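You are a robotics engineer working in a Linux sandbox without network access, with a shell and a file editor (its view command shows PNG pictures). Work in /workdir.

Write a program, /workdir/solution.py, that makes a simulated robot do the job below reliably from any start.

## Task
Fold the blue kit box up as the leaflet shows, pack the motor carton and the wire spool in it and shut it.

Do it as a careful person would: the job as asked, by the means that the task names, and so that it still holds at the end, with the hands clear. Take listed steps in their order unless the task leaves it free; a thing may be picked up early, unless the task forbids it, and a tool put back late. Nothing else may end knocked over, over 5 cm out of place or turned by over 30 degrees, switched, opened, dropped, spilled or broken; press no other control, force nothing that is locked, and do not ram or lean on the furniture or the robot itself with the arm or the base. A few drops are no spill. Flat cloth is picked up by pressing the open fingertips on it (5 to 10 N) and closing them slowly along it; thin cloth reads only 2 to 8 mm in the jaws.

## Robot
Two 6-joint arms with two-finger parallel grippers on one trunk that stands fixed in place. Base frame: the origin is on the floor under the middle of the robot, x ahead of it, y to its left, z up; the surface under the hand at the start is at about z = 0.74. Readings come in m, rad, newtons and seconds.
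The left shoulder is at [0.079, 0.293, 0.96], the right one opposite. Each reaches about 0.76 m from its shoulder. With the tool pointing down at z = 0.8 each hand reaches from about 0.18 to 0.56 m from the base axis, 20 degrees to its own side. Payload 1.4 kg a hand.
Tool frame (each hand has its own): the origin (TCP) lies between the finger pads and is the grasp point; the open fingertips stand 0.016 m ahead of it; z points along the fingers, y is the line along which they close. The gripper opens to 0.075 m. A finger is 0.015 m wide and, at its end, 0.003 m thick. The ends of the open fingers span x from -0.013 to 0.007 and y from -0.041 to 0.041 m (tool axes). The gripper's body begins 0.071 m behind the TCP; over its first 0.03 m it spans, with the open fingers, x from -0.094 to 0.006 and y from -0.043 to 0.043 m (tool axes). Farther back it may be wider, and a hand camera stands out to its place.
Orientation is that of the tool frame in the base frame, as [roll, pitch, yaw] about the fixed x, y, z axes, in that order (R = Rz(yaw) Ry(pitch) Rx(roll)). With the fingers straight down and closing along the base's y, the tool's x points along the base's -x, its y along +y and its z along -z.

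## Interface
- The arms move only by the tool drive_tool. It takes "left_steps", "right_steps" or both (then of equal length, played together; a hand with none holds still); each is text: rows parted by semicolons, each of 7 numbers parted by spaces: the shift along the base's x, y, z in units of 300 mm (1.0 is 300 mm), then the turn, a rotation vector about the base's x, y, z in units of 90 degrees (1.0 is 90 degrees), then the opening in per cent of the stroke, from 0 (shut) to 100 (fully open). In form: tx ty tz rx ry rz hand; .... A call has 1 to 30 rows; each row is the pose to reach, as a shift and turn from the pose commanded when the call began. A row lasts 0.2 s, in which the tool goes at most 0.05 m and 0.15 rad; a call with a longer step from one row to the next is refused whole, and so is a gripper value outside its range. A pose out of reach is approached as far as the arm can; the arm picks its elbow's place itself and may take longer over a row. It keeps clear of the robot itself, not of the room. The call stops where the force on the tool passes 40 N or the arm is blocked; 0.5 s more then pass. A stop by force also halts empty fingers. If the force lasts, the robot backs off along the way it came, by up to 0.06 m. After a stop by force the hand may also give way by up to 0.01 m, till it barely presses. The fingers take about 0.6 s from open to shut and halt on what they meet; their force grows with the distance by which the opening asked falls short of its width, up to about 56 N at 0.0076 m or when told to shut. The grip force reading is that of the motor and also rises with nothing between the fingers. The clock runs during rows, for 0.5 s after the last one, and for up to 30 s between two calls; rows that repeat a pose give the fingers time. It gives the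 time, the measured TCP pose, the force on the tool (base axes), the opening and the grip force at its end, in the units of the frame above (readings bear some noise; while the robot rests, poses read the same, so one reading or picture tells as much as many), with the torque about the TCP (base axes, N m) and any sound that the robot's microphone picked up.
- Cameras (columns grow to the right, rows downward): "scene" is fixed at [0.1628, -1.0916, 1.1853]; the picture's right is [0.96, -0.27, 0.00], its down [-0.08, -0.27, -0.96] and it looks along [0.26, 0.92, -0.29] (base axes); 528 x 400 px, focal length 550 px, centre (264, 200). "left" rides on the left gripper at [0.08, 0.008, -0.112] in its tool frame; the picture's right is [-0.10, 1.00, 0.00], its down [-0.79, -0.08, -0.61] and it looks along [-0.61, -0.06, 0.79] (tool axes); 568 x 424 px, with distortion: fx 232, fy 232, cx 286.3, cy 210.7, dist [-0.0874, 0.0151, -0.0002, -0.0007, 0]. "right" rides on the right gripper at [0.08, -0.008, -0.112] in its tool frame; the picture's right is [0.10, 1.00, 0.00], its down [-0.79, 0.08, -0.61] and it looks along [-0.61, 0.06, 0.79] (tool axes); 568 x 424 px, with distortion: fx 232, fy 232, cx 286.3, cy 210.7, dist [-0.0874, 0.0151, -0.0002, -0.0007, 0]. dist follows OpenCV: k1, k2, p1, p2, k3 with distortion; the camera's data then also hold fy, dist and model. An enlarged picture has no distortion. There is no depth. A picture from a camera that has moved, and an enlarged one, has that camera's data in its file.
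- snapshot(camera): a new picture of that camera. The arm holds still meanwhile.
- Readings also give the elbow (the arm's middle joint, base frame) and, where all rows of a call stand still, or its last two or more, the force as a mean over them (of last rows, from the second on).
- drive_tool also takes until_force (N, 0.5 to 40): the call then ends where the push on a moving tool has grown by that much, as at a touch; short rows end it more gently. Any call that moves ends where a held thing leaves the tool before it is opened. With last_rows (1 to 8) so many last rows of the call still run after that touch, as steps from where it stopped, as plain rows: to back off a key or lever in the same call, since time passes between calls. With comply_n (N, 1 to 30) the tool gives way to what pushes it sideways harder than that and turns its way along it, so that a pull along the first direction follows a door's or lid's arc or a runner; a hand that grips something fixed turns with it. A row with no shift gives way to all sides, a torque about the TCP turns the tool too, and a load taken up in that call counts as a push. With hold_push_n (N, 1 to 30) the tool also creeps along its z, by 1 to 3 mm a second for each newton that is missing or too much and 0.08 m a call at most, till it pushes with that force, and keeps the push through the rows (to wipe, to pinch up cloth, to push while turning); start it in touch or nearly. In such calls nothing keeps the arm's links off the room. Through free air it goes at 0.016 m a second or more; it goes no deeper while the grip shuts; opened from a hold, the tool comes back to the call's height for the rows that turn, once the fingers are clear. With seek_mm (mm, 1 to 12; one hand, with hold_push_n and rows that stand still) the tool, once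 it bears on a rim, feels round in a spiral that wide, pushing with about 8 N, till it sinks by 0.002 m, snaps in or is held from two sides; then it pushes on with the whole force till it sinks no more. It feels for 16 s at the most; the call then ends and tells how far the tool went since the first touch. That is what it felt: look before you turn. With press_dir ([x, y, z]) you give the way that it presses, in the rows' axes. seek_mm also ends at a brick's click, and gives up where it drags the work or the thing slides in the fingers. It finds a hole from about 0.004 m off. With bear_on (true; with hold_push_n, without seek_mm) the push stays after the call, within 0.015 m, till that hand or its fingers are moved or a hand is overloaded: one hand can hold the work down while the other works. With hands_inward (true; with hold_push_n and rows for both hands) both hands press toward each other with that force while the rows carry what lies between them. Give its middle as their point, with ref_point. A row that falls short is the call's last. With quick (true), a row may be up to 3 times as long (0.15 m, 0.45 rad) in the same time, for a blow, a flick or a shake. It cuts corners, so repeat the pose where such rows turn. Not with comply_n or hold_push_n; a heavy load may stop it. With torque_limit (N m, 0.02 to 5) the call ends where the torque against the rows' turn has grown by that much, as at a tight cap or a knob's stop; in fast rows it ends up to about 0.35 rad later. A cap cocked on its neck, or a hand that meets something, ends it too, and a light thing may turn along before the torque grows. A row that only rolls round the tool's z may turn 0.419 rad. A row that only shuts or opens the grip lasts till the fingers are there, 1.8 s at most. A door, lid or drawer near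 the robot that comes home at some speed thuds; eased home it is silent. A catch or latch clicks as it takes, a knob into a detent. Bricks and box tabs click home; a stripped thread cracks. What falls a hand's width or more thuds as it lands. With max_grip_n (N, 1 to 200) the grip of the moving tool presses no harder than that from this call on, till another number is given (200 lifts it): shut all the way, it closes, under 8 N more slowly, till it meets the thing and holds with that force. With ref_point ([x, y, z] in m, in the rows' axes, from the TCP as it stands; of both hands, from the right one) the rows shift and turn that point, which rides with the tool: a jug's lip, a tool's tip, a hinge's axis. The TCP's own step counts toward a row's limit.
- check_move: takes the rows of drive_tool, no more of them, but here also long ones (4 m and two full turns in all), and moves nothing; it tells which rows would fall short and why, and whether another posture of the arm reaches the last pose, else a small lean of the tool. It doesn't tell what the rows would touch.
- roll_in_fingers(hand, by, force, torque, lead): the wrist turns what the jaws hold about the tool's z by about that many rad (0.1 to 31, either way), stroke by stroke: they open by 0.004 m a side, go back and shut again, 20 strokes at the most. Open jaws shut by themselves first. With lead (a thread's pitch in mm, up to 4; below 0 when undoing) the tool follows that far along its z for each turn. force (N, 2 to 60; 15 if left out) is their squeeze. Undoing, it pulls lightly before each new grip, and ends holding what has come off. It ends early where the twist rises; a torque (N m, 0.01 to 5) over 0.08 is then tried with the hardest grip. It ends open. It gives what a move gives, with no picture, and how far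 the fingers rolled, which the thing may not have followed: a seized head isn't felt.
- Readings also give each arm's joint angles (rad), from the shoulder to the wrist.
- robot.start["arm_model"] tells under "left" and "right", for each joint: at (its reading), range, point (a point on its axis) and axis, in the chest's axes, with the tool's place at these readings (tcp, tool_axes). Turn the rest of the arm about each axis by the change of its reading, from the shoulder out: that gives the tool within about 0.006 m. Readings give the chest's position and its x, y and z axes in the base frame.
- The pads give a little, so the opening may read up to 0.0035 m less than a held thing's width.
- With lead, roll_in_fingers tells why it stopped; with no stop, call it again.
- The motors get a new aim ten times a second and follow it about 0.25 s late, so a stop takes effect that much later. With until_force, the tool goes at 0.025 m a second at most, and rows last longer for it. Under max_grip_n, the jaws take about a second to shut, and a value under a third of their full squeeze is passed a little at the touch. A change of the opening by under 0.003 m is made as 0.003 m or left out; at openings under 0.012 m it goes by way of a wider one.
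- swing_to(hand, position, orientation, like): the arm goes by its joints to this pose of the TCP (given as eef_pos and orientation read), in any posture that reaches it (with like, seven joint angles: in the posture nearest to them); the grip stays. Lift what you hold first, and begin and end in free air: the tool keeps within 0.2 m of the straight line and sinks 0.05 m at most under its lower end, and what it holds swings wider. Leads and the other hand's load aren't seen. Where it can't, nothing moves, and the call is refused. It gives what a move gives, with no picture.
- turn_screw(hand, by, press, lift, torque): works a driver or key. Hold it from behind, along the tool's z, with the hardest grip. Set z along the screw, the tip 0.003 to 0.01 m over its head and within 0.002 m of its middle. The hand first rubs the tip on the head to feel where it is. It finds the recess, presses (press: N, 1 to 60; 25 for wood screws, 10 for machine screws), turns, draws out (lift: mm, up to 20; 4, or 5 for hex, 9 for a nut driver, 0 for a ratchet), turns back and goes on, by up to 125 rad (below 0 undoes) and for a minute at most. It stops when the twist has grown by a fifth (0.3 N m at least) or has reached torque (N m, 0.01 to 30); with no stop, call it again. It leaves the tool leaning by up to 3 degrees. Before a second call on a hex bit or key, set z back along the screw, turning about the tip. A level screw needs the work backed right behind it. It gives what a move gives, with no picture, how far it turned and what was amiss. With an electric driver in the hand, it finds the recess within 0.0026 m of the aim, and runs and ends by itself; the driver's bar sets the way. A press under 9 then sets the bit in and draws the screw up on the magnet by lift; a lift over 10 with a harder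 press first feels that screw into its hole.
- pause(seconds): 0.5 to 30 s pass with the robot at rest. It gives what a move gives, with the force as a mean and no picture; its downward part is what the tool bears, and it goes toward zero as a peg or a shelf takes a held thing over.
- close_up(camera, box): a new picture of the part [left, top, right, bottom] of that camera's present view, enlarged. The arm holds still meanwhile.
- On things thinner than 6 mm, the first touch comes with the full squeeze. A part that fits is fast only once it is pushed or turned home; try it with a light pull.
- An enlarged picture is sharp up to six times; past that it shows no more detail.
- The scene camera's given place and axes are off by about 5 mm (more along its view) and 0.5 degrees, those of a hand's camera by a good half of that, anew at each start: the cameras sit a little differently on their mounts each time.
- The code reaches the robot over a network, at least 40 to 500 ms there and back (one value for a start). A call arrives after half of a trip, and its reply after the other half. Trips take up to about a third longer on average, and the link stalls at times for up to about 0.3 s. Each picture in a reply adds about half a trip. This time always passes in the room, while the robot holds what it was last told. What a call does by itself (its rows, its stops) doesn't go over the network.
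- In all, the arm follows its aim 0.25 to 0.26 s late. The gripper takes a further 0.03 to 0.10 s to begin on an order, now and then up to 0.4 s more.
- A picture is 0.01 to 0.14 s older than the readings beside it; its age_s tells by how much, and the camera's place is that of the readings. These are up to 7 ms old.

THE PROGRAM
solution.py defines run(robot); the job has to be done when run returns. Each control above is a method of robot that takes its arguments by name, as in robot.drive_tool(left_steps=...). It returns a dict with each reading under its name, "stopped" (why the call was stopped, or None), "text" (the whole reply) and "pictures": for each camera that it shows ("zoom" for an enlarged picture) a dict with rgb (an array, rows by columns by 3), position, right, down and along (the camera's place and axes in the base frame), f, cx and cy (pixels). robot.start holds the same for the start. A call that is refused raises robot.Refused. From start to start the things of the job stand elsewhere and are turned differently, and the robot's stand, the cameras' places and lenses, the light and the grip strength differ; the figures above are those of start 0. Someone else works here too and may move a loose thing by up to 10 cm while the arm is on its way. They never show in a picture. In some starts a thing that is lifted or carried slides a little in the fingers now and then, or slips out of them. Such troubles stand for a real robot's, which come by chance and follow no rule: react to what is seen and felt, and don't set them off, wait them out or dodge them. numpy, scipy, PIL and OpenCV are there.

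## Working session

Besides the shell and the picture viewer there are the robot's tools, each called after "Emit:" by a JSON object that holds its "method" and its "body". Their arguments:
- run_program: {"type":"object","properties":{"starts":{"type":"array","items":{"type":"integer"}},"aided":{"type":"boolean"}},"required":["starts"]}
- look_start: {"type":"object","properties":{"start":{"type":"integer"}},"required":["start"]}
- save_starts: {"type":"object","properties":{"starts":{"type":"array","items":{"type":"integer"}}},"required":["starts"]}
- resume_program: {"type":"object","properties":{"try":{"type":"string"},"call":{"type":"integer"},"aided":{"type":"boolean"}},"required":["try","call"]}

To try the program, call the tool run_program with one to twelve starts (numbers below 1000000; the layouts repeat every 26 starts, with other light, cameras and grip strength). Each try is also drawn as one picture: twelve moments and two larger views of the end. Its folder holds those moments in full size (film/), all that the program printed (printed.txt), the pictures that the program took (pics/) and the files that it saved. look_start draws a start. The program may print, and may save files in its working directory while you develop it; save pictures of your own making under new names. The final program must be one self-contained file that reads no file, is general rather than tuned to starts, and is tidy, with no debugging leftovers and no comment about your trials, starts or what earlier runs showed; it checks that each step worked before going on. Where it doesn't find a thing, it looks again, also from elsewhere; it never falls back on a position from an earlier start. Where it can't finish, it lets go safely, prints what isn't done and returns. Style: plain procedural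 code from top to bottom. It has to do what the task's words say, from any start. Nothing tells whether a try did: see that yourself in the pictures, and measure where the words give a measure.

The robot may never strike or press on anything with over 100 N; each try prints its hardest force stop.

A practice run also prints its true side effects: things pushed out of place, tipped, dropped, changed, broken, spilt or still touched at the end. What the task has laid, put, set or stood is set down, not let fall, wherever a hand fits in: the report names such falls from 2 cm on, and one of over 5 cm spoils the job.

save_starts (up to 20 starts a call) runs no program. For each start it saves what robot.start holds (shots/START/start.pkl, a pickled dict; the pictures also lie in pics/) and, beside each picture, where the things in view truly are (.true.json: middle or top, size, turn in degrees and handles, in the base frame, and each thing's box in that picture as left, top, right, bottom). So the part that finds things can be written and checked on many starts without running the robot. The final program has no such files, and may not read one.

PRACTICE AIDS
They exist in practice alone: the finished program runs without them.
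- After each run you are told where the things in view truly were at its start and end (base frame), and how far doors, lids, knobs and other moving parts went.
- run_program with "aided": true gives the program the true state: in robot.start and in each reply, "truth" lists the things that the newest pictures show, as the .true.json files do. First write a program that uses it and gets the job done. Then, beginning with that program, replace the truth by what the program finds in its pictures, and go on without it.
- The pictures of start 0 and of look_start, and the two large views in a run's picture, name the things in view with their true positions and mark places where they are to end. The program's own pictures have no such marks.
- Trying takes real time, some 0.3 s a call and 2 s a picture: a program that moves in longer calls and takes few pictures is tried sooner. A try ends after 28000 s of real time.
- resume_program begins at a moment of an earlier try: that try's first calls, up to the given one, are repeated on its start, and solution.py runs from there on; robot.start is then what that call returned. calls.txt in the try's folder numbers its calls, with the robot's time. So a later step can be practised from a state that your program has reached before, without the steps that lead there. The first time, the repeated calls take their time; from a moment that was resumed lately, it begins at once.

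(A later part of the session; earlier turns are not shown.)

```bash
cd /workdir; cat src/e_steps.py
```

```text
# ---------------------------------------------------------------- the steps

# Places of the box, as x, y and heading, at which the arms can reach what each step needs.
LENGTHWISE = 400, 0, 0
CROSSWISE = 412, -20, 88
LID_TO_LEFT_ARM = 430, -55, 103
LID_AWAY = 420, -60, 55


def find_blank():
    for hand in HAND:
        park(hand)
    found = 0
    for hand in HAND:
        for x, y, wedge in ((440, 50, 0), (440, -30, -50), (480, 120, 20), (400, -100, 0)):
            travel(hand, viewpoint(np.array([x, y * hand, TABLE]), wedge * hand, 20, -45 * hand, 340))
            if look(hand, moved=3 if found else 60, tipped=0, distance=190, angle=70):
                found += 1
                if found % 2 == 0:
                    break
        park(hand)
    return found >= 3


def set_aside(name):
    """Move an item out of the way of the blank, close over the table."""
    hand, spot = ITEMS[name].hand, ITEMS[name].aside
    locate(name)
    if length(S.items[name][:2] - spot) > 45 and pick(name):
        put(name, over_table(hand, spot, 19), over_table(hand, spot, 3))
        locate(name)
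    park(hand)
    return length(S.items[name][:2] - spot) <= 45


def lay_straight():
    station(RIGHT, LENGTHWISE)
    return True


def calibrate():
    """Look at the blank in many postures, which tells how each arm departs from its readings."""
    views = ((0, 15, -45), (55, 25, -20), (10, 45, -90), (-60, 45, -130), (-140, 30, -45), (-100, 20, -90),
             (-90, 40, 10), (-20, 35, 40))
    found = {}
    for hand in (RIGHT, LEFT):
        found[hand] = 0
        for wedge, lean, towards in views:
            travel(hand, viewpoint(box_frame()[1] + 20 * U, wedge * hand, lean, towards * hand))
            found[hand] += look(hand, moved=0.1, tipped=0)
        park(hand)
    return min(found.values()) >= 5


def lever_blank():
    """With the left side held down, catch the right edge on a finger pad and flick it up, so that it stays raised."""
    def finger(v, z):
        axes = upright(0, 10, 90)
        return np.array([-20, v, z]) + 38.7 * axes[:, 1], axes, STROKE

    travel(RIGHT, finger(-155, 45))
    move(RIGHT, finger(-145, -6), step=8)
    move(RIGHT, finger(-110, -4), step=4)
    arc = [finger(86.5 - 216.5 * cos(a) + 20 * cos(a / 2), 4 + 216.5 * sin(a) - 20 * sin(a / 2))
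           for a in (10, 21, 33, 42)]
    move(RIGHT, *arc, *arc[-1:] * 5, *arc[-2::-1], finger(-150, 45), step=145, quick=True)
    move(RIGHT, finger(-150, 90))
    inspect(RIGHT, tipped=4)


def side_pose(side, angle):
    return on_panel(HAND[side] + " side", angle, 5, 16, U, 25)


def take_side(side):
    name = HAND[side] + " side"
    if S.angles[name] < 40:
        return 32 * scoop(side, name, 5, U, 43)
    grasp(side, side_pose(side, S.angles[name]))
    return S.angles[name] * holds_card(side)


def fold_right_side():
    """Fold the right side up; lifting the blank by it first also starts the left side's crease."""
    station(LEFT, LENGTHWISE, "left side", "right side", distance=13, angle=5)
    if not hold_down(LEFT, (-10, 112, CARD), force=14):
        return False
    if S.angles["right side"] < 10:
        lever_blank()
    if not take_side(RIGHT):
        return False

    def lifted(tilt, angle):
        return shifted(side_pose(RIGHT, angle), 173 * np.array([0, 1 - cos(tilt), sin(tilt)]))

    move(RIGHT, *(lifted(*pair) for pair in ((10, 40), (20, 50), (30, 60), (38, 72))), dwell=2)
    withdraw(LEFT)
    move(RIGHT, *(lifted(*pair) for pair in ((24, 70), (12, 75), (0, 80))))
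    overfold(RIGHT, "right side", lambda angle: side_pose(RIGHT, angle), 80, 112, 64, 7)
    S.angles["left side"] = 11
    park(RIGHT)
    inspect(LEFT, "right side", "left side")
    return S.angles["right side"] > 50 and S.angles["left side"] > 5


def fold_left_side():
    park(LEFT)
    station(RIGHT, LENGTHWISE, "left side")
    if not hold_down(RIGHT, (10, -40, CARD)):
        return False
    angle = take_side(LEFT)
    if not angle:
        return False
    overfold(LEFT, "left side", lambda angle: side_pose(LEFT, angle), angle, 105, 60, 4)
    park(LEFT)
    rise(RIGHT)
    inspect(RIGHT, "left side")
    return S.angles["left side"] > 48


def square_side(side):
    """Push a side far over with a fingertip from outside, so that it springs back to upright."""
    def finger(angle, radius=35):
        clear = 1.5 + 3 * sin(angle)
        v, z = 86.5 + radius * cos(angle) + clear * sin(angle), 1.5 + radius * sin(angle) - clear * cos(angle)
        return np.array([0, side * v, z]), upright(0, 12, -90 * side), 0

    name, inward = HAND[side] + " side", np.array([0, -side * sin(145), cos(145)])
    park(side)
    station(-side, LENGTHWISE, name)
    if not hold_down(-side, (10, -40 * side, CARD)):
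        return False
    travel(side, shifted(finger(90), (0, 42 * side, 50)))
    move(side, shifted(finger(90), (0, 38 * side, -3)))
    move(side, *(finger(angle) for angle in steps(80, 125, 15)), step=12)
    push(side, finger(135), 5 * inward)
    push(side, finger(143), 16.5 * inward, dwell=4)
    relax(side)
    move(side, finger(130, 38), finger(110, 42), finger(95, 52), finger(80, 90), step=12)
    park(side)
    rise(-side)
    S.angles.update({name: 85, HAND[side] + " front ear": -9, HAND[side] + " back ear": -9})
    inspect(-side)
    return S.angles[name] > 81


def roll_flap(hand, name, along, radius, toward, first, last, flip=False, slant=90):
    """Pinch an ear or a wing with the fingers along its crease, and fold it by rolling the wrist."""
    def pose_at(angle):
        return on_panel(name, angle, along, radius, toward, slant, flip=flip)

    first = max(first, S.angles[name])
    grasp(hand, (pose_at(S.angles[name])[0], pose_at(first)[1], 0), 40 + (first - S.angles[name]) / 2.5, 75)
    if not holds_card(hand):
        return False
    overfold(hand, name, pose_at, first, last, 0.58 * last)
    return True


def fold_front_ear(side):
    name = HAND[side] + " front ear"
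    station(-side, LENGTHWISE, name)
    if not hold_down(-side, (70, -45 * side, CARD)):
        return False
    if not roll_flap(side, name, 106 * side, 35, -side * V, 36, 160, slant=100):
        return False
    inspect(side, name)
    withdraw(-side)
    return S.angles[name] > 80


def turn_crosswise():
    """Turn the box by its right side; tipping it forward meanwhile starts the front wall's crease."""
    park(LEFT)
    inspect(RIGHT, "front")
    carry_by_side(CROSSWISE, 27)
    S.angles["front"] = 10
    inspect(RIGHT, "front", moved=20)
    return S.angles["front"] > 6


def crease_front_wall():
    """Raise the front wall by the inner wall's edge, then fold the inner wall over."""
    def pose_at(front, inner):
        return on_panel("inner", inner - 8, 10, 14, -V, 28, others={"front": front, "top": 8})

    station(LEFT, CROSSWISE, "front")
    if not hold_down(LEFT, (55, 0, CARD), upright(-80, 45, -165)):
        return False
    if S.angles["front"] + S.angles["inner"] < 40:
        scoop(RIGHT, "inner", 10, -V, 44.5)
    else:
        grasp(RIGHT, pose_at(S.angles["front"], S.angles["top"] + S.angles["inner"]))
    if not holds_card(RIGHT):
        return False
    relax(RIGHT)
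    move(RIGHT, *(shifted(pose_at(angle, 12), angle / 7 * U) for angle in (30, 50, 70, 90, 98)), dwell=3)
    move(RIGHT, pose_at(80, 10), pose_at(58, 10), shifted(pose_at(40, 45), -5 * Z),
         shifted(pose_at(22, 80), (-4, 0, -10)))
    withdraw(LEFT)
    move(RIGHT, *(shifted(pose_at(front, inner), -14 * Z) for front, inner in ((10, 115), (4, 145))), dwell=3)
    move(RIGHT, pose_at(22, 105), pose_at(35, 72))
    let_go(RIGHT)
    S.angles.update(front=35, top=2, inner=65)
    inspect(RIGHT, "front", "inner")
    return S.angles["front"] > 28 and S.angles["top"] + S.angles["inner"] > 50


def straddle(u, z, lean, gap):
    """The open right hand astride the front wall, given by the tip of the finger that stays outside."""
    axes = upright(-90, lean, 0)
    return np.array([u, -39, z]) + gap / 2 * axes[:, 1], axes, gap


def touch_ridge():
    """Feel for the narrow ridge of the rolled wall with the left fingertip; gives the pose that rests on it."""
    for u in (-71, -76, -66):
        ridge = np.array([u, 70, 50]), upright(160, 28, -115), 0
        relax(LEFT)
        move(LEFT, shifted(fingertip(LEFT), max(0, 62 - fingertip(LEFT)[0][2]) * Z, 0))
        settle(LEFT, shifted(ridge, 6 * Z), 1.5)
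        push(LEFT, ridge, -4 * Z)
        if length(fingertip(LEFT)[0] - ridge[0]) < 5:
            return ridge
    return None


def press_tabs_home():
    """Bear on the ridge while the right jaws open and shut on the wall, which sweeps the tabs over their slots."""
    beside = np.array([10, 120, 120]), upright(-150, 35, -125), 0
    above = np.array([-58, 90, 85]), upright(160, 28, -115), 0
    move(LEFT, beside)
    look(LEFT, tipped=1)
    travel(LEFT, above)
    ridge, grip = touch_ridge(), shifted(fingertip(RIGHT), gap=0)
    if ridge and push(LEFT, ridge, -14 * Z):
        for force in (23, 24, 26, 27):
            push(RIGHT, shifted(grip, gap=13), -Z, dwell=0.6)
            if S.clicks or not push(LEFT, ridge, -force * Z, dwell=1.4) or fingertip(LEFT)[0][2] < 30:
                break
            set_jaws(RIGHT, 0, 1.6, max_grip_n=7)
            if S.clicks or not push(RIGHT, grip, -9 * Z, dwell=1) or S.clicks:
                break
        push(RIGHT, grip, -2 * Z, dwell=1, max_grip_n=7)
    relax(LEFT)
    move(LEFT, shifted(fingertip(LEFT), gap=0), shifted(above, (-10, -15, -20)), above, step=20)
    travel(LEFT, beside)


def lock_front_wall():
    """Curl the wall over the ears between the open jaws, then press its top down until the tabs click home."""
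    lift = [straddle(u, z, 46, 43) for u, z in ((-160, 90), (-155, 31), (-110, 31), (-92, 29))]
    curl = [straddle(-78, *row) for row in ((27, 46, 43), (24, 42, 43), (19, 37, 42), (15, 32, 39), (14, 27, 34),
                                            (14, 22, 29), (14, 17, 24), (14, 7, 17), (14, 0, 12))]
    station(LEFT, CROSSWISE)
    if not hold_down(LEFT, (55, 0, CARD), upright(-80, 45, -165)):
        return False
    travel(RIGHT, lift[0])
    settle(RIGHT, lift[1], 3)
    move(RIGHT, *lift[2:], step=15)
    for pose in curl:
        push(RIGHT, pose, (4, 0, -3))
        if correct(RIGHT, pose, (0, 0.5, 1), 0.7) > 3:
            move(RIGHT, pose)
    set_jaws(RIGHT, 0, 1)
    together = holds_wall()
    relax(RIGHT)
    push(RIGHT, shifted(fingertip(RIGHT), gap=0), -3 * Z)
    note_slide(fingertip(RIGHT)[0][0] - WALL_GRIP[0][0])
    rolled = {"front": 90, "top": 57, "inner": 121, "left side": 90, "right side": 90,
              "left front ear": 90, "right front ear": 90}
    unrolled = {**S.angles, "front": 55, "top": 30 if together else 2, "inner": 70}
    S.angles, S.locked = {**S.angles, **rolled}, {"base", *rolled}
    rise(LEFT)
    for _ in range(3):
        if together and not S.clicks:
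            press_tabs_home()
    if not S.clicks:
        relax(RIGHT)
        move(RIGHT, *curl[::-1], *lift[::-1], step=8, max_grip_n=200)
        S.angles, S.locked = unrolled, {"base"}
        return False
    park(LEFT)
    let_go(RIGHT, 40, 85)
    S.angles.update(top=84, inner=95)
    return True


def fold_back_ear(side):
    """Fold a back ear in; the finger that holds the box by its front wall also seats that wall's tabs fully."""
    name = HAND[side] + " back ear"
    park(LEFT)
    station(RIGHT, CROSSWISE, name)
    if not hold_down(RIGHT, (-62, 10, 44), upright(-90, 50, 0), 22):
        return False
    if not roll_flap(LEFT, name, 106.5 * side, 36 if side == LEFT else 41, -side * V, 20 * (side == LEFT), 162,
                     flip=side == RIGHT):
        return False
    inspect(LEFT, name)
    rise(RIGHT, 100)
    return S.angles[name] > 78


def behind_lid(angle, radius):
    """The left fingertip on the outside of the lid, where that and the back wall stand in one plane."""
    point = np.array([76.5 + radius * cos(angle) + 7 * sin(angle), 10, 1.5 + radius * sin(angle) - 7 * cos(angle)])
    return point, upright(-90, 90 - min(angle + 27, 60), 180), 0


def reach_under_lid():
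    pose = behind_lid(9, 172)
    travel(LEFT, shifted(pose, (95, 0, 130)))
    move(LEFT, shifted(pose, (80, 0, 12)), shifted(pose, (50, 0, 3)), pose)


def hold_box():
    """Have the right hand hold the box where the left one reaches the lid."""
    if holds_wall():
        return True
    park(LEFT)
    inspect(RIGHT)
    return take_box(LID_TO_LEFT_ARM)


def raise_back_wall():
    """Tip the box forward, so that a finger gets under the lid, and push lid and back wall upright."""
    if not hold_box():
        return False
    inspect(LEFT, "back", aim=(80, 0, 40))
    move(RIGHT, pitched(WALL_GRIP, 16))
    reach_under_lid()
    move(RIGHT, shifted(WALL_GRIP, -14 * Z))
    arc = ((25, 180), (45, 190), (70, 190), (85, 170), (92, 140), (98, 120), (106, 110))
    move(LEFT, *(behind_lid(*pair) for pair in arc), step=20, dwell=4)
    move(LEFT, *(behind_lid(*pair) for pair in ((90, 150), (70, 200), (60, 260))))
    S.angles.update(back=42, lid=7)
    inspect(LEFT, "back", aim=(100, 0, 90))
    return S.angles["back"] > 28


def fold_wing(side):
    name = HAND[side] + " wing"
    if not holds_wall() and hold_box():
        inspect(LEFT, "back", name, aim=(100, 0, 90))
    if not holds_wall() or not roll_flap(LEFT, name, 228, 24, -U, 15 * (side == LEFT), 157):
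        return False
    inspect(LEFT, name, aim=(100, 0, 90))
    return S.angles[name] > 80


def fold_lid_flap():
    """Bring the lid down by its flap, fold that over against the table, and raise the lid again."""
    def pose_at(back, flap, lid=0):
        return on_panel("flap", flap, 25, 16, -V, 15, others={"back": back, "lid": lid})

    if not holds_wall() and hold_box():
        inspect(LEFT, "back", "flap", aim=(100, 0, 90))
    back, flap = S.angles["back"], S.angles["flap"]
    grasp(LEFT, pose_at(back, flap, S.angles["lid"]))
    if not holds_card(LEFT):
        return False
    relax(LEFT)
    move(LEFT, *(pose_at(back * (1 - share), flap + share * (80 - flap)) for share in (0.25, 0.5, 0.75, 1)))
    move(LEFT, *(shifted(pose_at(0, angle), -5 * Z) for angle in steps(80, 124)), dwell=4)
    move(LEFT, pose_at(0, 105), pose_at(5, 85), pose_at(20, 76), pose_at(48, 70), dwell=3)
    move(LEFT, pose_at(26, 72))
    let_go(LEFT)
    S.angles.update(back=20, lid=6, flap=69)
    inspect(LEFT, "back", "flap", aim=(100, 0, 60))
    return S.angles["flap"] > 55


def release_box():
    park(LEFT)
    if holds_wall():
        let_go(RIGHT, 40, 85)
    station(RIGHT, LID_AWAY, distance=18, angle=6)
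    return True


def pack(name):
    """Carry an item close over the table, lift it over the wall and set it down in the box."""
    def over(point, height):
        return over_table(hand, box_frame()[1] + box_frame()[0] @ point, height, S.state[-1] - 90)

    hand = ITEMS[name].hand
    spot, outside = ((10, 35, 0), (0, 150, 0)) if hand == LEFT else ((-5, -38, 0), (-135, -38, 0))
    park(-hand)
    station(hand, LID_AWAY, distance=30, angle=10)
    if not pick(name):
        return False
    here = fingertip(hand)[0] * [1, 1, 0]
    way = [over(here, 80)] if length(here) < 160 else [over(outside, 19), over(outside, 80)]
    put(name, *way, over(spot, 80), over(spot, 5))
    inspect(hand)
    travel(hand, shifted(backed(over(spot, 0), 150), gap=STROKE))
    place = find_item(hand, name, to_base(over(spot, 0))[0], 24, CARD)
    park(hand)
    return place is not None


def on_lid(angle, clear=1.5):
    """The left fingertip on the middle of the lid, where the back wall is upright."""
    point = np.array([76.5 - 80 * sin(angle) + clear * cos(angle), 10, 45 + 80 * cos(angle) + clear * sin(angle)])
    return point, upright(-90, 90 - min(50 + 0.6 * angle, 75), 180), 0


def on_flap(lid, flap):
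    """The right fingertip on the outside of the lid's flap, and always clear of the front wall."""
    rotation, shift = fold({**S.angles, "back": 90, "lid": lid, "flap": flap})["flap"]
    return rotation @ [np.interp(lid, [74, 81], [283, 277]), 10, -4] + shift, upright(-90, 45, 0), 0


def lid_angle():
    """How far the lid is down, going by the left fingertip on it."""
    u, _, z = fingertip(LEFT)[0]
    return np.degrees(np.arctan2(76.5 - u, z - 46))


def tuck_flap():
    """Bend the flap inward with the right fingertip, and lower the lid until the flap is behind the front wall."""
    move(RIGHT, on_flap(lid_angle(), 40))
    for flap in (70, 90, 108):
        settle(RIGHT, on_flap(lid_angle(), flap), 3, limit=30, step=10)
    for _ in range(9):
        angle = min(lid_angle() + 4, 81)
        poses = {LEFT: [on_lid(angle)], RIGHT: [on_flap(angle, 110)]}
        move_together(poses, step=6)
        if lid_angle() > 78.5:
            break
        correct(LEFT, poses[LEFT][0], (0, 0, 1), limit=45)
        correct(RIGHT, poses[RIGHT][0], gain=0.6, limit=30)
    relax(RIGHT)
    away = fingertip(RIGHT)
    move(RIGHT, shifted(away, (-15, 0, 8), 0), shifted(away, (-55, 0, 60), 0), step=10)
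    return lid_angle() > 72


def lid_is_shut():
    """Tell whether the picture shows a shut box or one that has sprung open."""
    fits = []
    for back, lid, flap in ((90, 92, 87), (52, 46, 70)):
        S.angles.update(back=back, lid=lid, flap=flap)
        seen = is_seen(RIGHT, "lid")
        fits.append((seen * S.matched, dict(S.angles)))
    S.angles = max(fits[::-1], key=lambda fit: fit[0])[1]
    return S.angles["back"] > 80 and S.angles["lid"] > 86


def shut_lid():
    """Push the lid over with the left hand, while the right one stops the box and then tucks the flap in."""
    park(LEFT)
    station(RIGHT, LID_TO_LEFT_ARM, "back", distance=18, angle=6)
    stop = np.array([-85, 10, 6]), upright(-90, 25, 0), 0
    travel(RIGHT, shifted(stop, (-15, 0, 80)))
    move(RIGHT, shifted(stop, (-8, 0, 8)))
    settle(RIGHT, stop)
    if fingertip(RIGHT)[0][2] > 13:
        return False
    reach_under_lid()
    move(LEFT, *(behind_lid(*pair) for pair in ((30, 172), (50, 172), (70, 170), (85, 150), (92, 130))), step=20)
    move(LEFT, *(shifted(on_lid(angle, 6), -angle / 6 * U) for angle in (10, 25, 40, 55, 65)), step=15)
    note_slide(fingertip(RIGHT)[0][0] + 81)
    relax(RIGHT)
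    move(RIGHT, shifted(stop, (-15, 0, 14)), (np.array([-120, 10, 100]), upright(-90, 45, 0), 0))
    settle(LEFT, on_lid(64), 2.5, (0.3, 0, 1), 30)
    if lid_angle() > 55 and tuck_flap():
        push(LEFT, on_lid(88), (-1, 0, -3), step=4)
        relax(LEFT)
        push(LEFT, on_lid(92), (-2, 0, -8), dwell=5)
    rise(LEFT, 160)
    park(LEFT)
    shut = lid_is_shut()
    park(RIGHT)
    return shut


STEPS = [
    ("find the blank", find_blank),
    ("move the carton out of the way", lambda: set_aside("carton")),
    ("move the spool out of the way", lambda: set_aside("spool")),
    ("lay the blank straight", lay_straight),
    ("calibrate the hands", calibrate),
    ("fold the right side up", fold_right_side),
    ("fold the left side up", fold_left_side),
    ("square the right side", lambda: square_side(RIGHT)),
    ("square the left side", lambda: square_side(LEFT)),
    ("fold the left front ear in", lambda: fold_front_ear(LEFT)),
    ("fold the right front ear in", lambda: fold_front_ear(RIGHT)),
    ("turn the box", turn_crosswise),
    ("fold the front wall up", crease_front_wall),
    ("roll the front wall over and lock it", lock_front_wall),
    ("fold the left back ear in", lambda: fold_back_ear(LEFT)),
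    ("fold the right back ear in", lambda: fold_back_ear(RIGHT)),
    ("fold the back wall up", raise_back_wall),
    ("fold the left wing", lambda: fold_wing(LEFT)),
    ("fold the right wing", lambda: fold_wing(RIGHT)),
    ("fold the lid's flap", fold_lid_flap),
    ("turn the box for packing", release_box),
    ("pack the carton", lambda: pack("carton")),
    ("pack the spool", lambda: pack("spool")),
    ("shut the lid", shut_lid),
]


def clear_hands():
    """Let go of whatever is held, and take both hands off the work."""
    for hand in HAND:
        if jaw_gap(hand) > 1 and S.arm[hand].command[2] == 0:
            let_go(hand, min(STROKE, jaw_gap(hand) + 25))
        withdraw(hand)


def attempt(step):
    for _ in range(3):
        if step():
            return True
        clear_hands()
    return False


def run(robot):
    begin(robot)
    for number, (_, step) in enumerate(STEPS):
        try:
            done = attempt(step)
        except (Unfinished, robot.Refused) as reason:
            print(f"Stopped: {reason}")
            clear_hands()
            done = False
        if not done:
            print("Not done: " + "; ".join(text for text, _ in STEPS[number:]))
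            return
    print("The box is folded, packed and shut.")
```

```bash
cd /workdir; cat src/c_see.py; cat dev/b.sh; cat dev/lg.sh; ls dev; ls | head -30; ls runs 2>/dev/null | tail -20
```

```text
# ---------------------------------------------------------------- seeing

def project(picture, points):
    """Pixels of points given in the camera's axes."""
    x, y = (points[..., i] / np.maximum(points[..., 2], 1) for i in range(2))
    k1, k2, p1, p2 = picture["dist"][:4]
    square = np.minimum(x * x + y * y, 4)
    radial = 1 + k1 * square + k2 * square * square
    x, y = (x * radial + 2 * p1 * x * y + p2 * (square + 2 * x * x),
            y * radial + 2 * p2 * x * y + p1 * (square + 2 * y * y))
    return np.stack([picture["cx"] + picture["f"] * x, picture["cy"] + picture["f"] * y], -1) - 0.5


def rays(picture, pixels):
    flat = (np.asarray(pixels, float) + 0.5 - [picture["cx"], picture["cy"]]) / picture["f"]
    flat = cv2.undistortPointsIter(flat.reshape(-1, 1, 2), np.eye(3), np.array(picture["dist"], float),
                                   None, None, (cv2.TERM_CRITERIA_COUNT, 12, 0))
    return np.insert(flat.reshape(-1, 2), 2, 1, 1)


def sample(image, pixels, outside=0):
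    pixels = pixels.astype("f4")
    return cv2.remap(image, pixels[..., 0], pixels[..., 1], cv2.INTER_LINEAR, borderValue=outside)


def hand_hulls(gap):
    """Convex pieces of a gripper in tool axes, each given by sections of (z, least x, most x, least y, most y)."""
    pieces = [[(z, -95, 9, -45, 45) for z in (-58, -85)], [(z, -75, -14, -30, 30) for z in (-80, -200)]]
    for side in (1, -1):
        inner = side * gap / 2
        finger = [(z, x, 7, inner, inner + side * thick) for z, x, thick in
                  ((17, -8, 3), (-10, -34, 7), (-45, -70, 24), (-66, -95, 25))]
        pieces += [finger[i:i + 2] for i in range(3)]
    return [np.array([(x, y, z) for z, *span in piece for x in span[:2] for y in span[2:]]) for piece in pieces]


def camera_pose(hand, picture, errors):
    """The true axes and place of the camera that took a picture, in base axes."""
    arm = S.arm[hand]
    axes, place = camera_frame(picture)
    tool = axes @ arm.camera_axes.T
    shift, rotation = pose_error(hand, joints(hand), errors)
    mounted = rotation @ tool @ from_rotvec(errors[9:12])
    return (mounted @ arm.camera_axes,
            place - tool @ arm.camera + shift + rotation @ tool @ errors[6:9] + mounted @ arm.camera)


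def take_picture(hand):
    """A picture with its measures of blue and the mask of what the two grippers hide."""
    picture = dict(S.robot.snapshot(camera=HAND[hand])["pictures"][HAND[hand]])
    rgb = picture["rgb"].astype("f4")
    blue = rgb @ np.float32([-0.25, -0.75, 1])
    picture["blue"] = cv2.GaussianBlur(blue, (0, 0), 0.6)
    picture["share"] = cv2.GaussianBlur(blue, (0, 0), 0.8) / (cv2.GaussianBlur(rgb[..., 2], (0, 0), 0.8) + 12)
    picture["hidden"] = hidden = np.zeros(blue.shape, "f4")
    axes, place = camera_pose(hand, picture, S.state[ERRORS[hand]])
    for other in HAND:
        tip, tool, gap = to_base(fingertip(other))
        for hull in hand_hulls(gap):
            points = (hull[:, None] + (hull - hull[:, None]) * np.linspace(0, 1, 5)[:, None, None, None]).reshape(-1, 3)
            points = ((points - TIP) @ tool.T + tip - place) @ axes
            points = points[(points[:, 2] > 10) & (length(points[:, :2]) < 2 * points[:, 2])]
            if len(points) > 2:
                outline = cv2.convexHull(np.round(project(picture, points)).astype(np.int32))
                cv2.fillPoly(hidden, [outline], 1)
                cv2.polylines(hidden, [outline], True, 1, 8)
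    return picture


def box_in_camera(hand, picture, state):
    axes, place = camera_pose(hand, picture, state[ERRORS[hand]])
    rotation, origin = box_frame(state[-3:])
    return axes.T @ rotation, axes.T @ (origin - place)


def cast(angles, origin, directions):
    """The panel that each ray meets first, and whether it meets one of its printed faces."""
    nearest, number = np.full(len(directions), np.inf), np.full(len(directions), -1)
    on_face = np.zeros(len(directions), bool)
    for i, (panel, (rotation, shift)) in enumerate(zip(PANELS.values(), fold(angles).values())):
        start, way = rotation.T @ (origin - shift), directions @ rotation
        normals = np.vstack([Z, -Z, np.insert(panel.normals, 2, 0, 1)])
        slope = way @ normals.T + 1e-12
        depth = (np.r_[CARD / 2, CARD / 2, panel.offsets] - normals @ start) / slope
        entries = np.where(slope < 0, depth, -np.inf)
        entry = entries.max(1)
        hit = (entry > 0) & (entry < np.minimum(nearest, np.where(slope > 0, depth, np.inf).min(1)))
        face = entries.argmax(1) < 2
        for slot in [] if panel.parent else SLOTS:
            spot = (start + way * entry[:, None])[:, :2]
            face &= ~((spot > slot.min(0)) & (spot < slot.max(0))).all(1)
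        nearest[hit], number[hit], on_face[hit] = entry[hit], i, face[hit]
    return number, on_face


def visible_rims(picture, rotation, shift, angles, chosen=slice(None)):
    """Rim points where blue should meet something else: their place, pixel, outward direction and panel."""
    samples = RIM_SAMPLES[chosen]
    numbers, faces = samples[:, 0].astype(int), samples[:, 1:2]
    points, axes = folded_points(angles, numbers, np.c_[samples[:, 2:4], faces * CARD / 2])
    eye, seen = -rotation.T @ shift, points @ rotation.T + shift
    pixels = project(picture, seen)
    facing = ((eye - points) * axes[:, :, 2] * faces).sum(1) > 0.12 * length(seen)
    keep = (facing & (length(seen[:, :2]) < 1.9 * seen[:, 2]) & (pixels > 3).all(1)
            & (pixels < np.array(picture["blue"].shape[::-1]) - 4).all(1))
    points, pixels, numbers, faces = points[keep], pixels[keep], numbers[keep], faces[keep]
    if not keep.any():
        return points, pixels, pixels, numbers
    rims = np.einsum("nij,nj->ni", axes[keep, :, :2], samples[keep, 4:])
    along = project(picture, (points + rims) @ rotation.T + shift) - pixels
    outward = along[:, ::-1] * [-1, 1] * faces / (length(along)[:, None] + 1e-9)
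    probes = np.vstack([pixels + distance * outward for distance in (-1.2, 0.6, 1.6)])
    met, on_face = (part.reshape(3, -1) for part in cast(angles, eye, rays(picture, probes) @ rotation))
    keep = (met[0] == numbers) & on_face[0] & ~on_face[1:].any(0) & (sample(picture["hidden"], pixels[None])[0] == 0)
    return points[keep], pixels[keep], outward[keep], numbers[keep]


def find_rims(picture, pixels, outward, reach):
    """How far outward from each pixel the blue really ends, and whether such an edge was found."""
    steps = np.arange(-reach - 2, reach + 2.1, 0.5)
    lines = pixels[:, None] + steps[:, None] * outward[:, None]
    blue, share = sample(picture["blue"], lines), sample(picture["share"], lines)
    hidden = sample(picture["hidden"], lines, 1)
    drop, inside = blue[:, 2:-6] - blue[:, 6:-2], share[:, :-8]
    good = (inside > 0.2) & (np.minimum(share[:, 8:], share[:, 6:-2]) < 0.6 * inside) & (drop > 4)
    good &= (hidden[:, 8:] + hidden[:, :-8] == 0) & (drop >= np.roll(drop, 1, 1)) & (drop > np.roll(drop, -1, 1))
    score = good * np.minimum(drop / np.maximum(blue[:, :-8], 8), 0.7) / (1 + (steps[4:-4] / reach) ** 2)
    row, best = np.arange(len(pixels)), score[:, 1:-1].argmax(1) + 1
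    before, peak, after = (drop[row, best + i] for i in (-1, 0, 1))
    offset = 0.25 * (after - before) / np.maximum(2 * peak - before - after, 1e-3)
    return steps[4:-4][best] + np.clip(offset, -0.5, 0.5), score[row, best] > 0.1


def hangs_on(name):
    """Which of the panels move with this one."""
    return np.array([name in panel.chain for panel in PANELS.values()])


def fit_box(picture, rotation, shift, angles, spread, free, reaches):
    """Fit the box's pose in the camera, and the angles of the `free` panels, to the rims in a picture.

    `spread` is the covariance of the pose beforehand; `free` gives the spread of each angle.
    """
    angles, change = dict(angles), np.zeros(6 + len(free))
    prior = np.diag(np.r_[np.zeros(6), 1 / np.radians(list(free.values())) ** 2])
    prior[:6, :6] = np.linalg.inv(spread)
    for reach in reaches:
        points, pixels, outward, numbers = visible_rims(picture, rotation, shift, angles)
        if len(points) < 20:
            return SimpleNamespace(count=0, quality=0, change=change[:6])
        offsets, found = find_rims(picture, pixels, outward, reach)
        slope = np.stack([((project(picture, (points + axis) @ rotation.T + shift) - pixels) * outward).sum(1)
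                          for axis in (U, V, Z)], 1)
        columns, places = [slope, np.cross(points, slope)], fold(angles)
        for name in free:
            panel, (axes, origin) = PANELS[name], places[name]
            motion = np.cross(axes @ panel.axis, points - axes @ panel.point - origin)
            columns.append((hangs_on(name)[numbers] * (motion * slope).sum(1))[:, None])
        jacobian, step = np.hstack(columns), np.zeros(len(change))
        for i in range(6):
            misfit = (offsets - jacobian @ step) / max(0.7, 0.5 * reach * 0.7 ** i)
            weights = found / ((1 + misfit ** 2) * max(1, reach / 3)) ** 2
            information = jacobian.T @ (jacobian * weights[:, None]) + prior
            step = np.linalg.solve(information, jacobian.T @ (weights * offsets) - prior @ change)
        rotation, shift, change = rotation @ from_rotvec(step[3:6]), shift + rotation @ step[:3], change + step
        angles.update({name: angles[name] + np.degrees(bend) for name, bend in zip(free, step[6:])})
    matched = found & (np.abs(offsets - jacobian @ step) < 1.2)
    return SimpleNamespace(rotation=rotation, shift=shift, angles=angles, change=change[:6], count=matched.sum(),
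                           quality=matched.mean(), matched=matched, numbers=numbers,
                           spread=np.linalg.inv(information)[:6, :6])


def scan_angle(picture, fit, name):
    """The angle at which a panel, with all that hangs on it, best matches the rims and the blue of the picture."""
    chosen = hangs_on(name)[RIM_SAMPLES[:, 0].astype(int)]
    grid = 6 * np.argwhere(picture["hidden"][::6, ::6] == 0)
    blue, ways = picture["share"][tuple(grid.T)] > 0.2, rays(picture, grid[:, ::-1]) @ fit.rotation
    tried, scores = np.arange(-12, 100, 3.0), []
    for angle in tried:
        angles = {**fit.angles, name: angle}
        _, pixels, outward, _ = visible_rims(picture, fit.rotation, fit.shift, angles, chosen)
        found = find_rims(picture, pixels, outward, 3)[1] if len(pixels) else np.zeros(0)
        wrong = np.sum(blue != (cast(angles, -fit.rotation.T @ fit.shift, ways)[0] >= 0))
        scores.append(np.sum(found - 0.4) - 0.7 * wrong - 0.03 * abs(angle - S.angles[name]))
    return tried[np.argmax(scores)]


def search_box(hand, picture, distance, angle):
    """The place within this distance and angle of the expected one at which the box covers the most blue."""
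    points = folded_points(S.angles, FACE_SAMPLES[:, 0], np.insert(FACE_SAMPLES[:, 1:], 2, 0, 1))[0]
    axes, eye = camera_pose(hand, picture, S.state[ERRORS[hand]])
    blue = np.where(picture["hidden"] > 0, 0.4, picture["share"] > 0.2).astype("f4")
    best = S.state[-3:]
    for step, part in ((16, 3), (4, 1)):
        grid = np.mgrid[-distance:distance + 1:step, -distance:distance + 1:step, :1].reshape(3, -1).T
        candidates = []
        for heading in best[2] + np.arange(-angle, angle + 0.1, step / 2.5):
            rotation, origin = box_frame([*best[:2], heading])
            seen = ((points[::part] @ rotation.T + origin - eye) @ axes + (grid @ axes)[:, None]).astype("f4")
            scores = sample(blue, project(picture, seen), 0.4).mean(1)
            candidates.append((scores.max(), *(origin + grid[scores.argmax()])[:2], heading))
        best, distance, angle = np.array(max(candidates)[1:]), 20, 8
    return best


def match_box(hand, picture, place, moved, tipped, unknown):
    """Fit the box to a picture, starting from a place; gives the fit and the filter's state after it."""
    state, covariance = np.r_[S.state[:-3], place], S.covariance.copy()
    covariance[-3:, -3:] += np.diag([moved, moved, moved / 2.5]) ** 2
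    rotation, shift = box_in_camera(hand, picture, state)
    jacobian = np.zeros((6, len(state)))
    for i in np.r_[ERRORS[hand], 44:47]:
        moved_rotation, moved_shift = box_in_camera(hand, picture, state + 1e-4 * (np.arange(47) == i))
        jacobian[:, i] = np.r_[rotation.T @ (moved_shift - shift), to_rotvec(rotation.T @ moved_rotation)] / 1e-4
    noise = np.array([0.6, 0.6, 0.45, 0.0025, 0.0025, 0.0025]) + tipped * np.array([0, 0, 1.5, 0.017, 0.017, 0])
    spread = jacobian @ covariance @ jacobian.T + np.diag(noise ** 2)
    free = {name: 8 if abs(angle) > 3 else 2 for name, angle in S.angles.items() if name not in S.locked}
    fit = fit_box(picture, rotation, shift, S.angles, spread, free, (24, 16, 10, 6, 4, 3, 2))
    for name in unknown:
        if fit.count:
            fit.angles.update({other: S.angles[other] for other, panel in PANELS.items() if name in panel.chain})
            fit.angles[name], change = scan_angle(picture, fit, name), fit.change
            fit = fit_box(picture, fit.rotation, fit.shift, fit.angles, spread, free, (9, 6, 4, 3, 2))
            fit.change = fit.change + change
    gain = covariance @ jacobian.T @ np.linalg.inv(spread)
    fit.trusted = fit.count > 60 and fit.quality > 0.5 and fit.change @ np.linalg.solve(spread, fit.change) < 40
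    for name in unknown if fit.trusted else ():
        matched = fit.matched[hangs_on(name)[fit.numbers]]
        fit.trusted &= matched.sum() >= max(7, 0.45 * len(matched))
    if fit.trusted:
        fit.state, fit.covariance = state + gain @ fit.change, covariance - gain @ (spread - fit.spread) @ gain.T
    return fit


def look(hand, *unknown, moved=10, tipped=0.3, distance=130, angle=45):
    """Find the box in this hand's picture; that also refines the arm's errors and the panels' angles.

    The box may have moved by about `moved`, and tipped by `tipped`; the `unknown` panels may be at any angle.
    """
    picture = take_picture(hand)
    fit = match_box(hand, picture, S.state[-3:], moved, tipped, unknown)
    if not fit.trusted or fit.quality < 0.7:
        other = match_box(hand, picture, search_box(hand, picture, distance, angle), 25, tipped, unknown)
        if other.trusted and (not fit.trusted or other.count > 1.15 * fit.count):
            fit = other
    if fit.trusted:
        S.state, S.covariance, S.angles, S.matched = fit.state, fit.covariance, fit.angles, fit.count
    return fit.trusted


def item_pattern(name, heading):
    """An item's colour measure seen from above, at 2 mm a pixel: a green disc, or a yellow label with a dark stripe."""
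    x, y = np.mgrid[-48:49:2, -48:49:2]
    if name == "spool":
        return np.clip((25.5 - np.hypot(x, y)) / 3, 0, 1).astype("f4")
    along, across = x * cos(heading) + y * sin(heading), y * cos(heading) - x * sin(heading)
    inside = np.clip((1 - np.maximum(np.abs(along) - 35, np.abs(across) - 22.5)) / 2, 0, 1)
    return (inside * np.clip((across + 9) / 2, -1, 1)).astype("f4")


def find_item(hand, name, near, distance, floor=0):
    """Look for an item within a distance of a point; gives its x, y and heading in base axes, or None."""
    picture, item = take_picture(hand), ITEMS[name]
    red, green, blue = cv2.GaussianBlur(picture["rgb"].astype("f4"), (0, 0), 0.7).transpose(2, 0, 1)
    if name == "spool":
        colour = np.clip((green - np.maximum(red, blue)) / (green + 15), 0, 0.4) ** 1.5
    else:
        colour = (green - blue) / (red + 15)
    span = np.arange(-distance - 48, distance + 49, 2)
    grid = np.stack(np.meshgrid(near[0] + span, near[1] + span, TABLE + floor + item.seen_at, indexing="ij"), -1)
    axes, eye = camera_pose(hand, picture, S.state[ERRORS[hand]])
    points = (grid[:, :, 0] - eye) @ axes
    pixels = project(picture, points)
    unseen = (sample(picture["hidden"], pixels, 1) > 0) | (length(points[..., :2]) > 1.8 * points[..., 2])
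    plan = sample(colour, pixels)
    plain = unseen | (sample(picture["share"], pixels) > 0.2)
    plan[plain] = np.median(plan[~plain]) if (~plain).any() else 0
    # An item is whole in view, and stands out in its colour from all that lies around it.
    smooth = cv2.GaussianBlur(plan, (0, 0), 4)
    ring = cv2.circle(np.zeros((71, 71), "u1"), (35, 35), item.ring // 2, 1)
    alone = cv2.dilate(smooth, np.ones((9, 9), "u1")) - cv2.dilate(smooth, ring)
    covered = [cv2.filter2D(unseen.astype("f4"), -1, part / part.sum()) for part in (np.ones((29, 29)), ring)]
    likely = ((alone > item.contrast) & (covered[0] < 0.05) & (covered[1] < 0.25))[24:-24, 24:-24]
    matches = []
    for heading in range(0, 1 if name == "spool" else 360, 4):
        score = cv2.matchTemplate(plan, item_pattern(name, heading), cv2.TM_CCOEFF_NORMED) * likely
        i, j = np.unravel_index(score.argmax(), score.shape)
        matches.append((score[i, j], *grid[i + 24, j + 24, 0, :2], heading, alone[i + 24, j + 24]))
    S.match = max(matches)
    return np.array(max(matches)[1:4]) if max(matches)[0] > item.likeness else None
# usage: b.sh STOP TRIES [run stage] [extra.py]   builds the dev program;  b.sh final builds the final one
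cd /workdir
python - "$@" <<'P'
import sys,glob,pickle
src="\n\n".join(open(f).read() for f in sorted(glob.glob('src/[a-y]_*.py')))
a=sys.argv[1:]
if a[0]!='final':
    extra=''
    if a[-1].endswith('.py'): extra=open(a.pop()).read()
    res=(a[2],int(a[3])) if len(a)>2 else None
    src+="\nSTOP=%d; TRIES=%d; RESUME=%r\n"%(int(a[0]),int(a[1]),res)+open('dev/harness.py').read()+"\n"+extra
    if res and res[1]<=40: print('resume',res[0],'call',pickle.load(open('runs/%s/stage%02d.pkl'%res,'rb'))[2])
else:
    src=src.replace("    S.match = max(matches)\n","")
compile(src,'s','exec'); open('solution.py','w').write(src)
P
# lg.sh [run-glob] [from-stage] [to-stage]
d=/workdir/runs/$1; [ -n "$1" -a -d $d ] || d=$(ls -d /workdir/runs/${1:-*}* | tail -1); sed -n "/#### stage ${2:-[0-9]*} /,/#### stage ${3:-99} /p" $d/log.txt | grep -v '^  File\|^    [a-zr~^]\|^      \|^Traceback' | sed 's/  */ /g; s/box(\(-\?[01],\)\{3\}t0)//' | cut -c1-170
__pycache__
b.sh
bench.py
cal1.py
cal2.py
cal3.py
coll.py
dry.py
e1.py
e10.py
e11.py
e12.py
e13.py
e14.py
e15.py
e16.py
e17.py
e18.py
e19.py
e2.py
e20.py
e21.py
e22.py
e23.py
e24.py
e25.py
e26.py
e27.py
e28.py
e29.py
e3.py
e30.py
e31.py
e32.py
e33.py
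e34.py
e35.py
e36.py
e37.py
e38.py
e39.py
e4.py
e40.py
e41.py
e42.py
e43.py
e44.py
e45.py
e46.py
e47.py
e48.py
e5.py
e6.py
e7.py
e8.py
e9.py
ed.py
elb.py
fitcoll.py
fitk.py
harness.py
kin.py
lg.sh
lib0.py
lib1.py
lk.py
load.py
lstat.py
mk.sh
mont.py
off.py
pc.py
r1.py
r2.py
spheres.pkl
srch.py
t1.py
t2.py
t3.py
t4.py
t5.py
t6.py
t7.py
vis.py
x1.py
x2.py
x3.py
x4.py
x_body.py
x_coll.py
dev
pics
runs
shots
solution.py
src
start0
085_start5
085_start6
085_start7
085_start9
086_start0
086_start10
086_start17
086_start20
086_start4
086_start6
086_start7
086_start9
087_start10
087_start12
087_start17
087_start20
087_start4
087_start6
087_start7
087_start9
```

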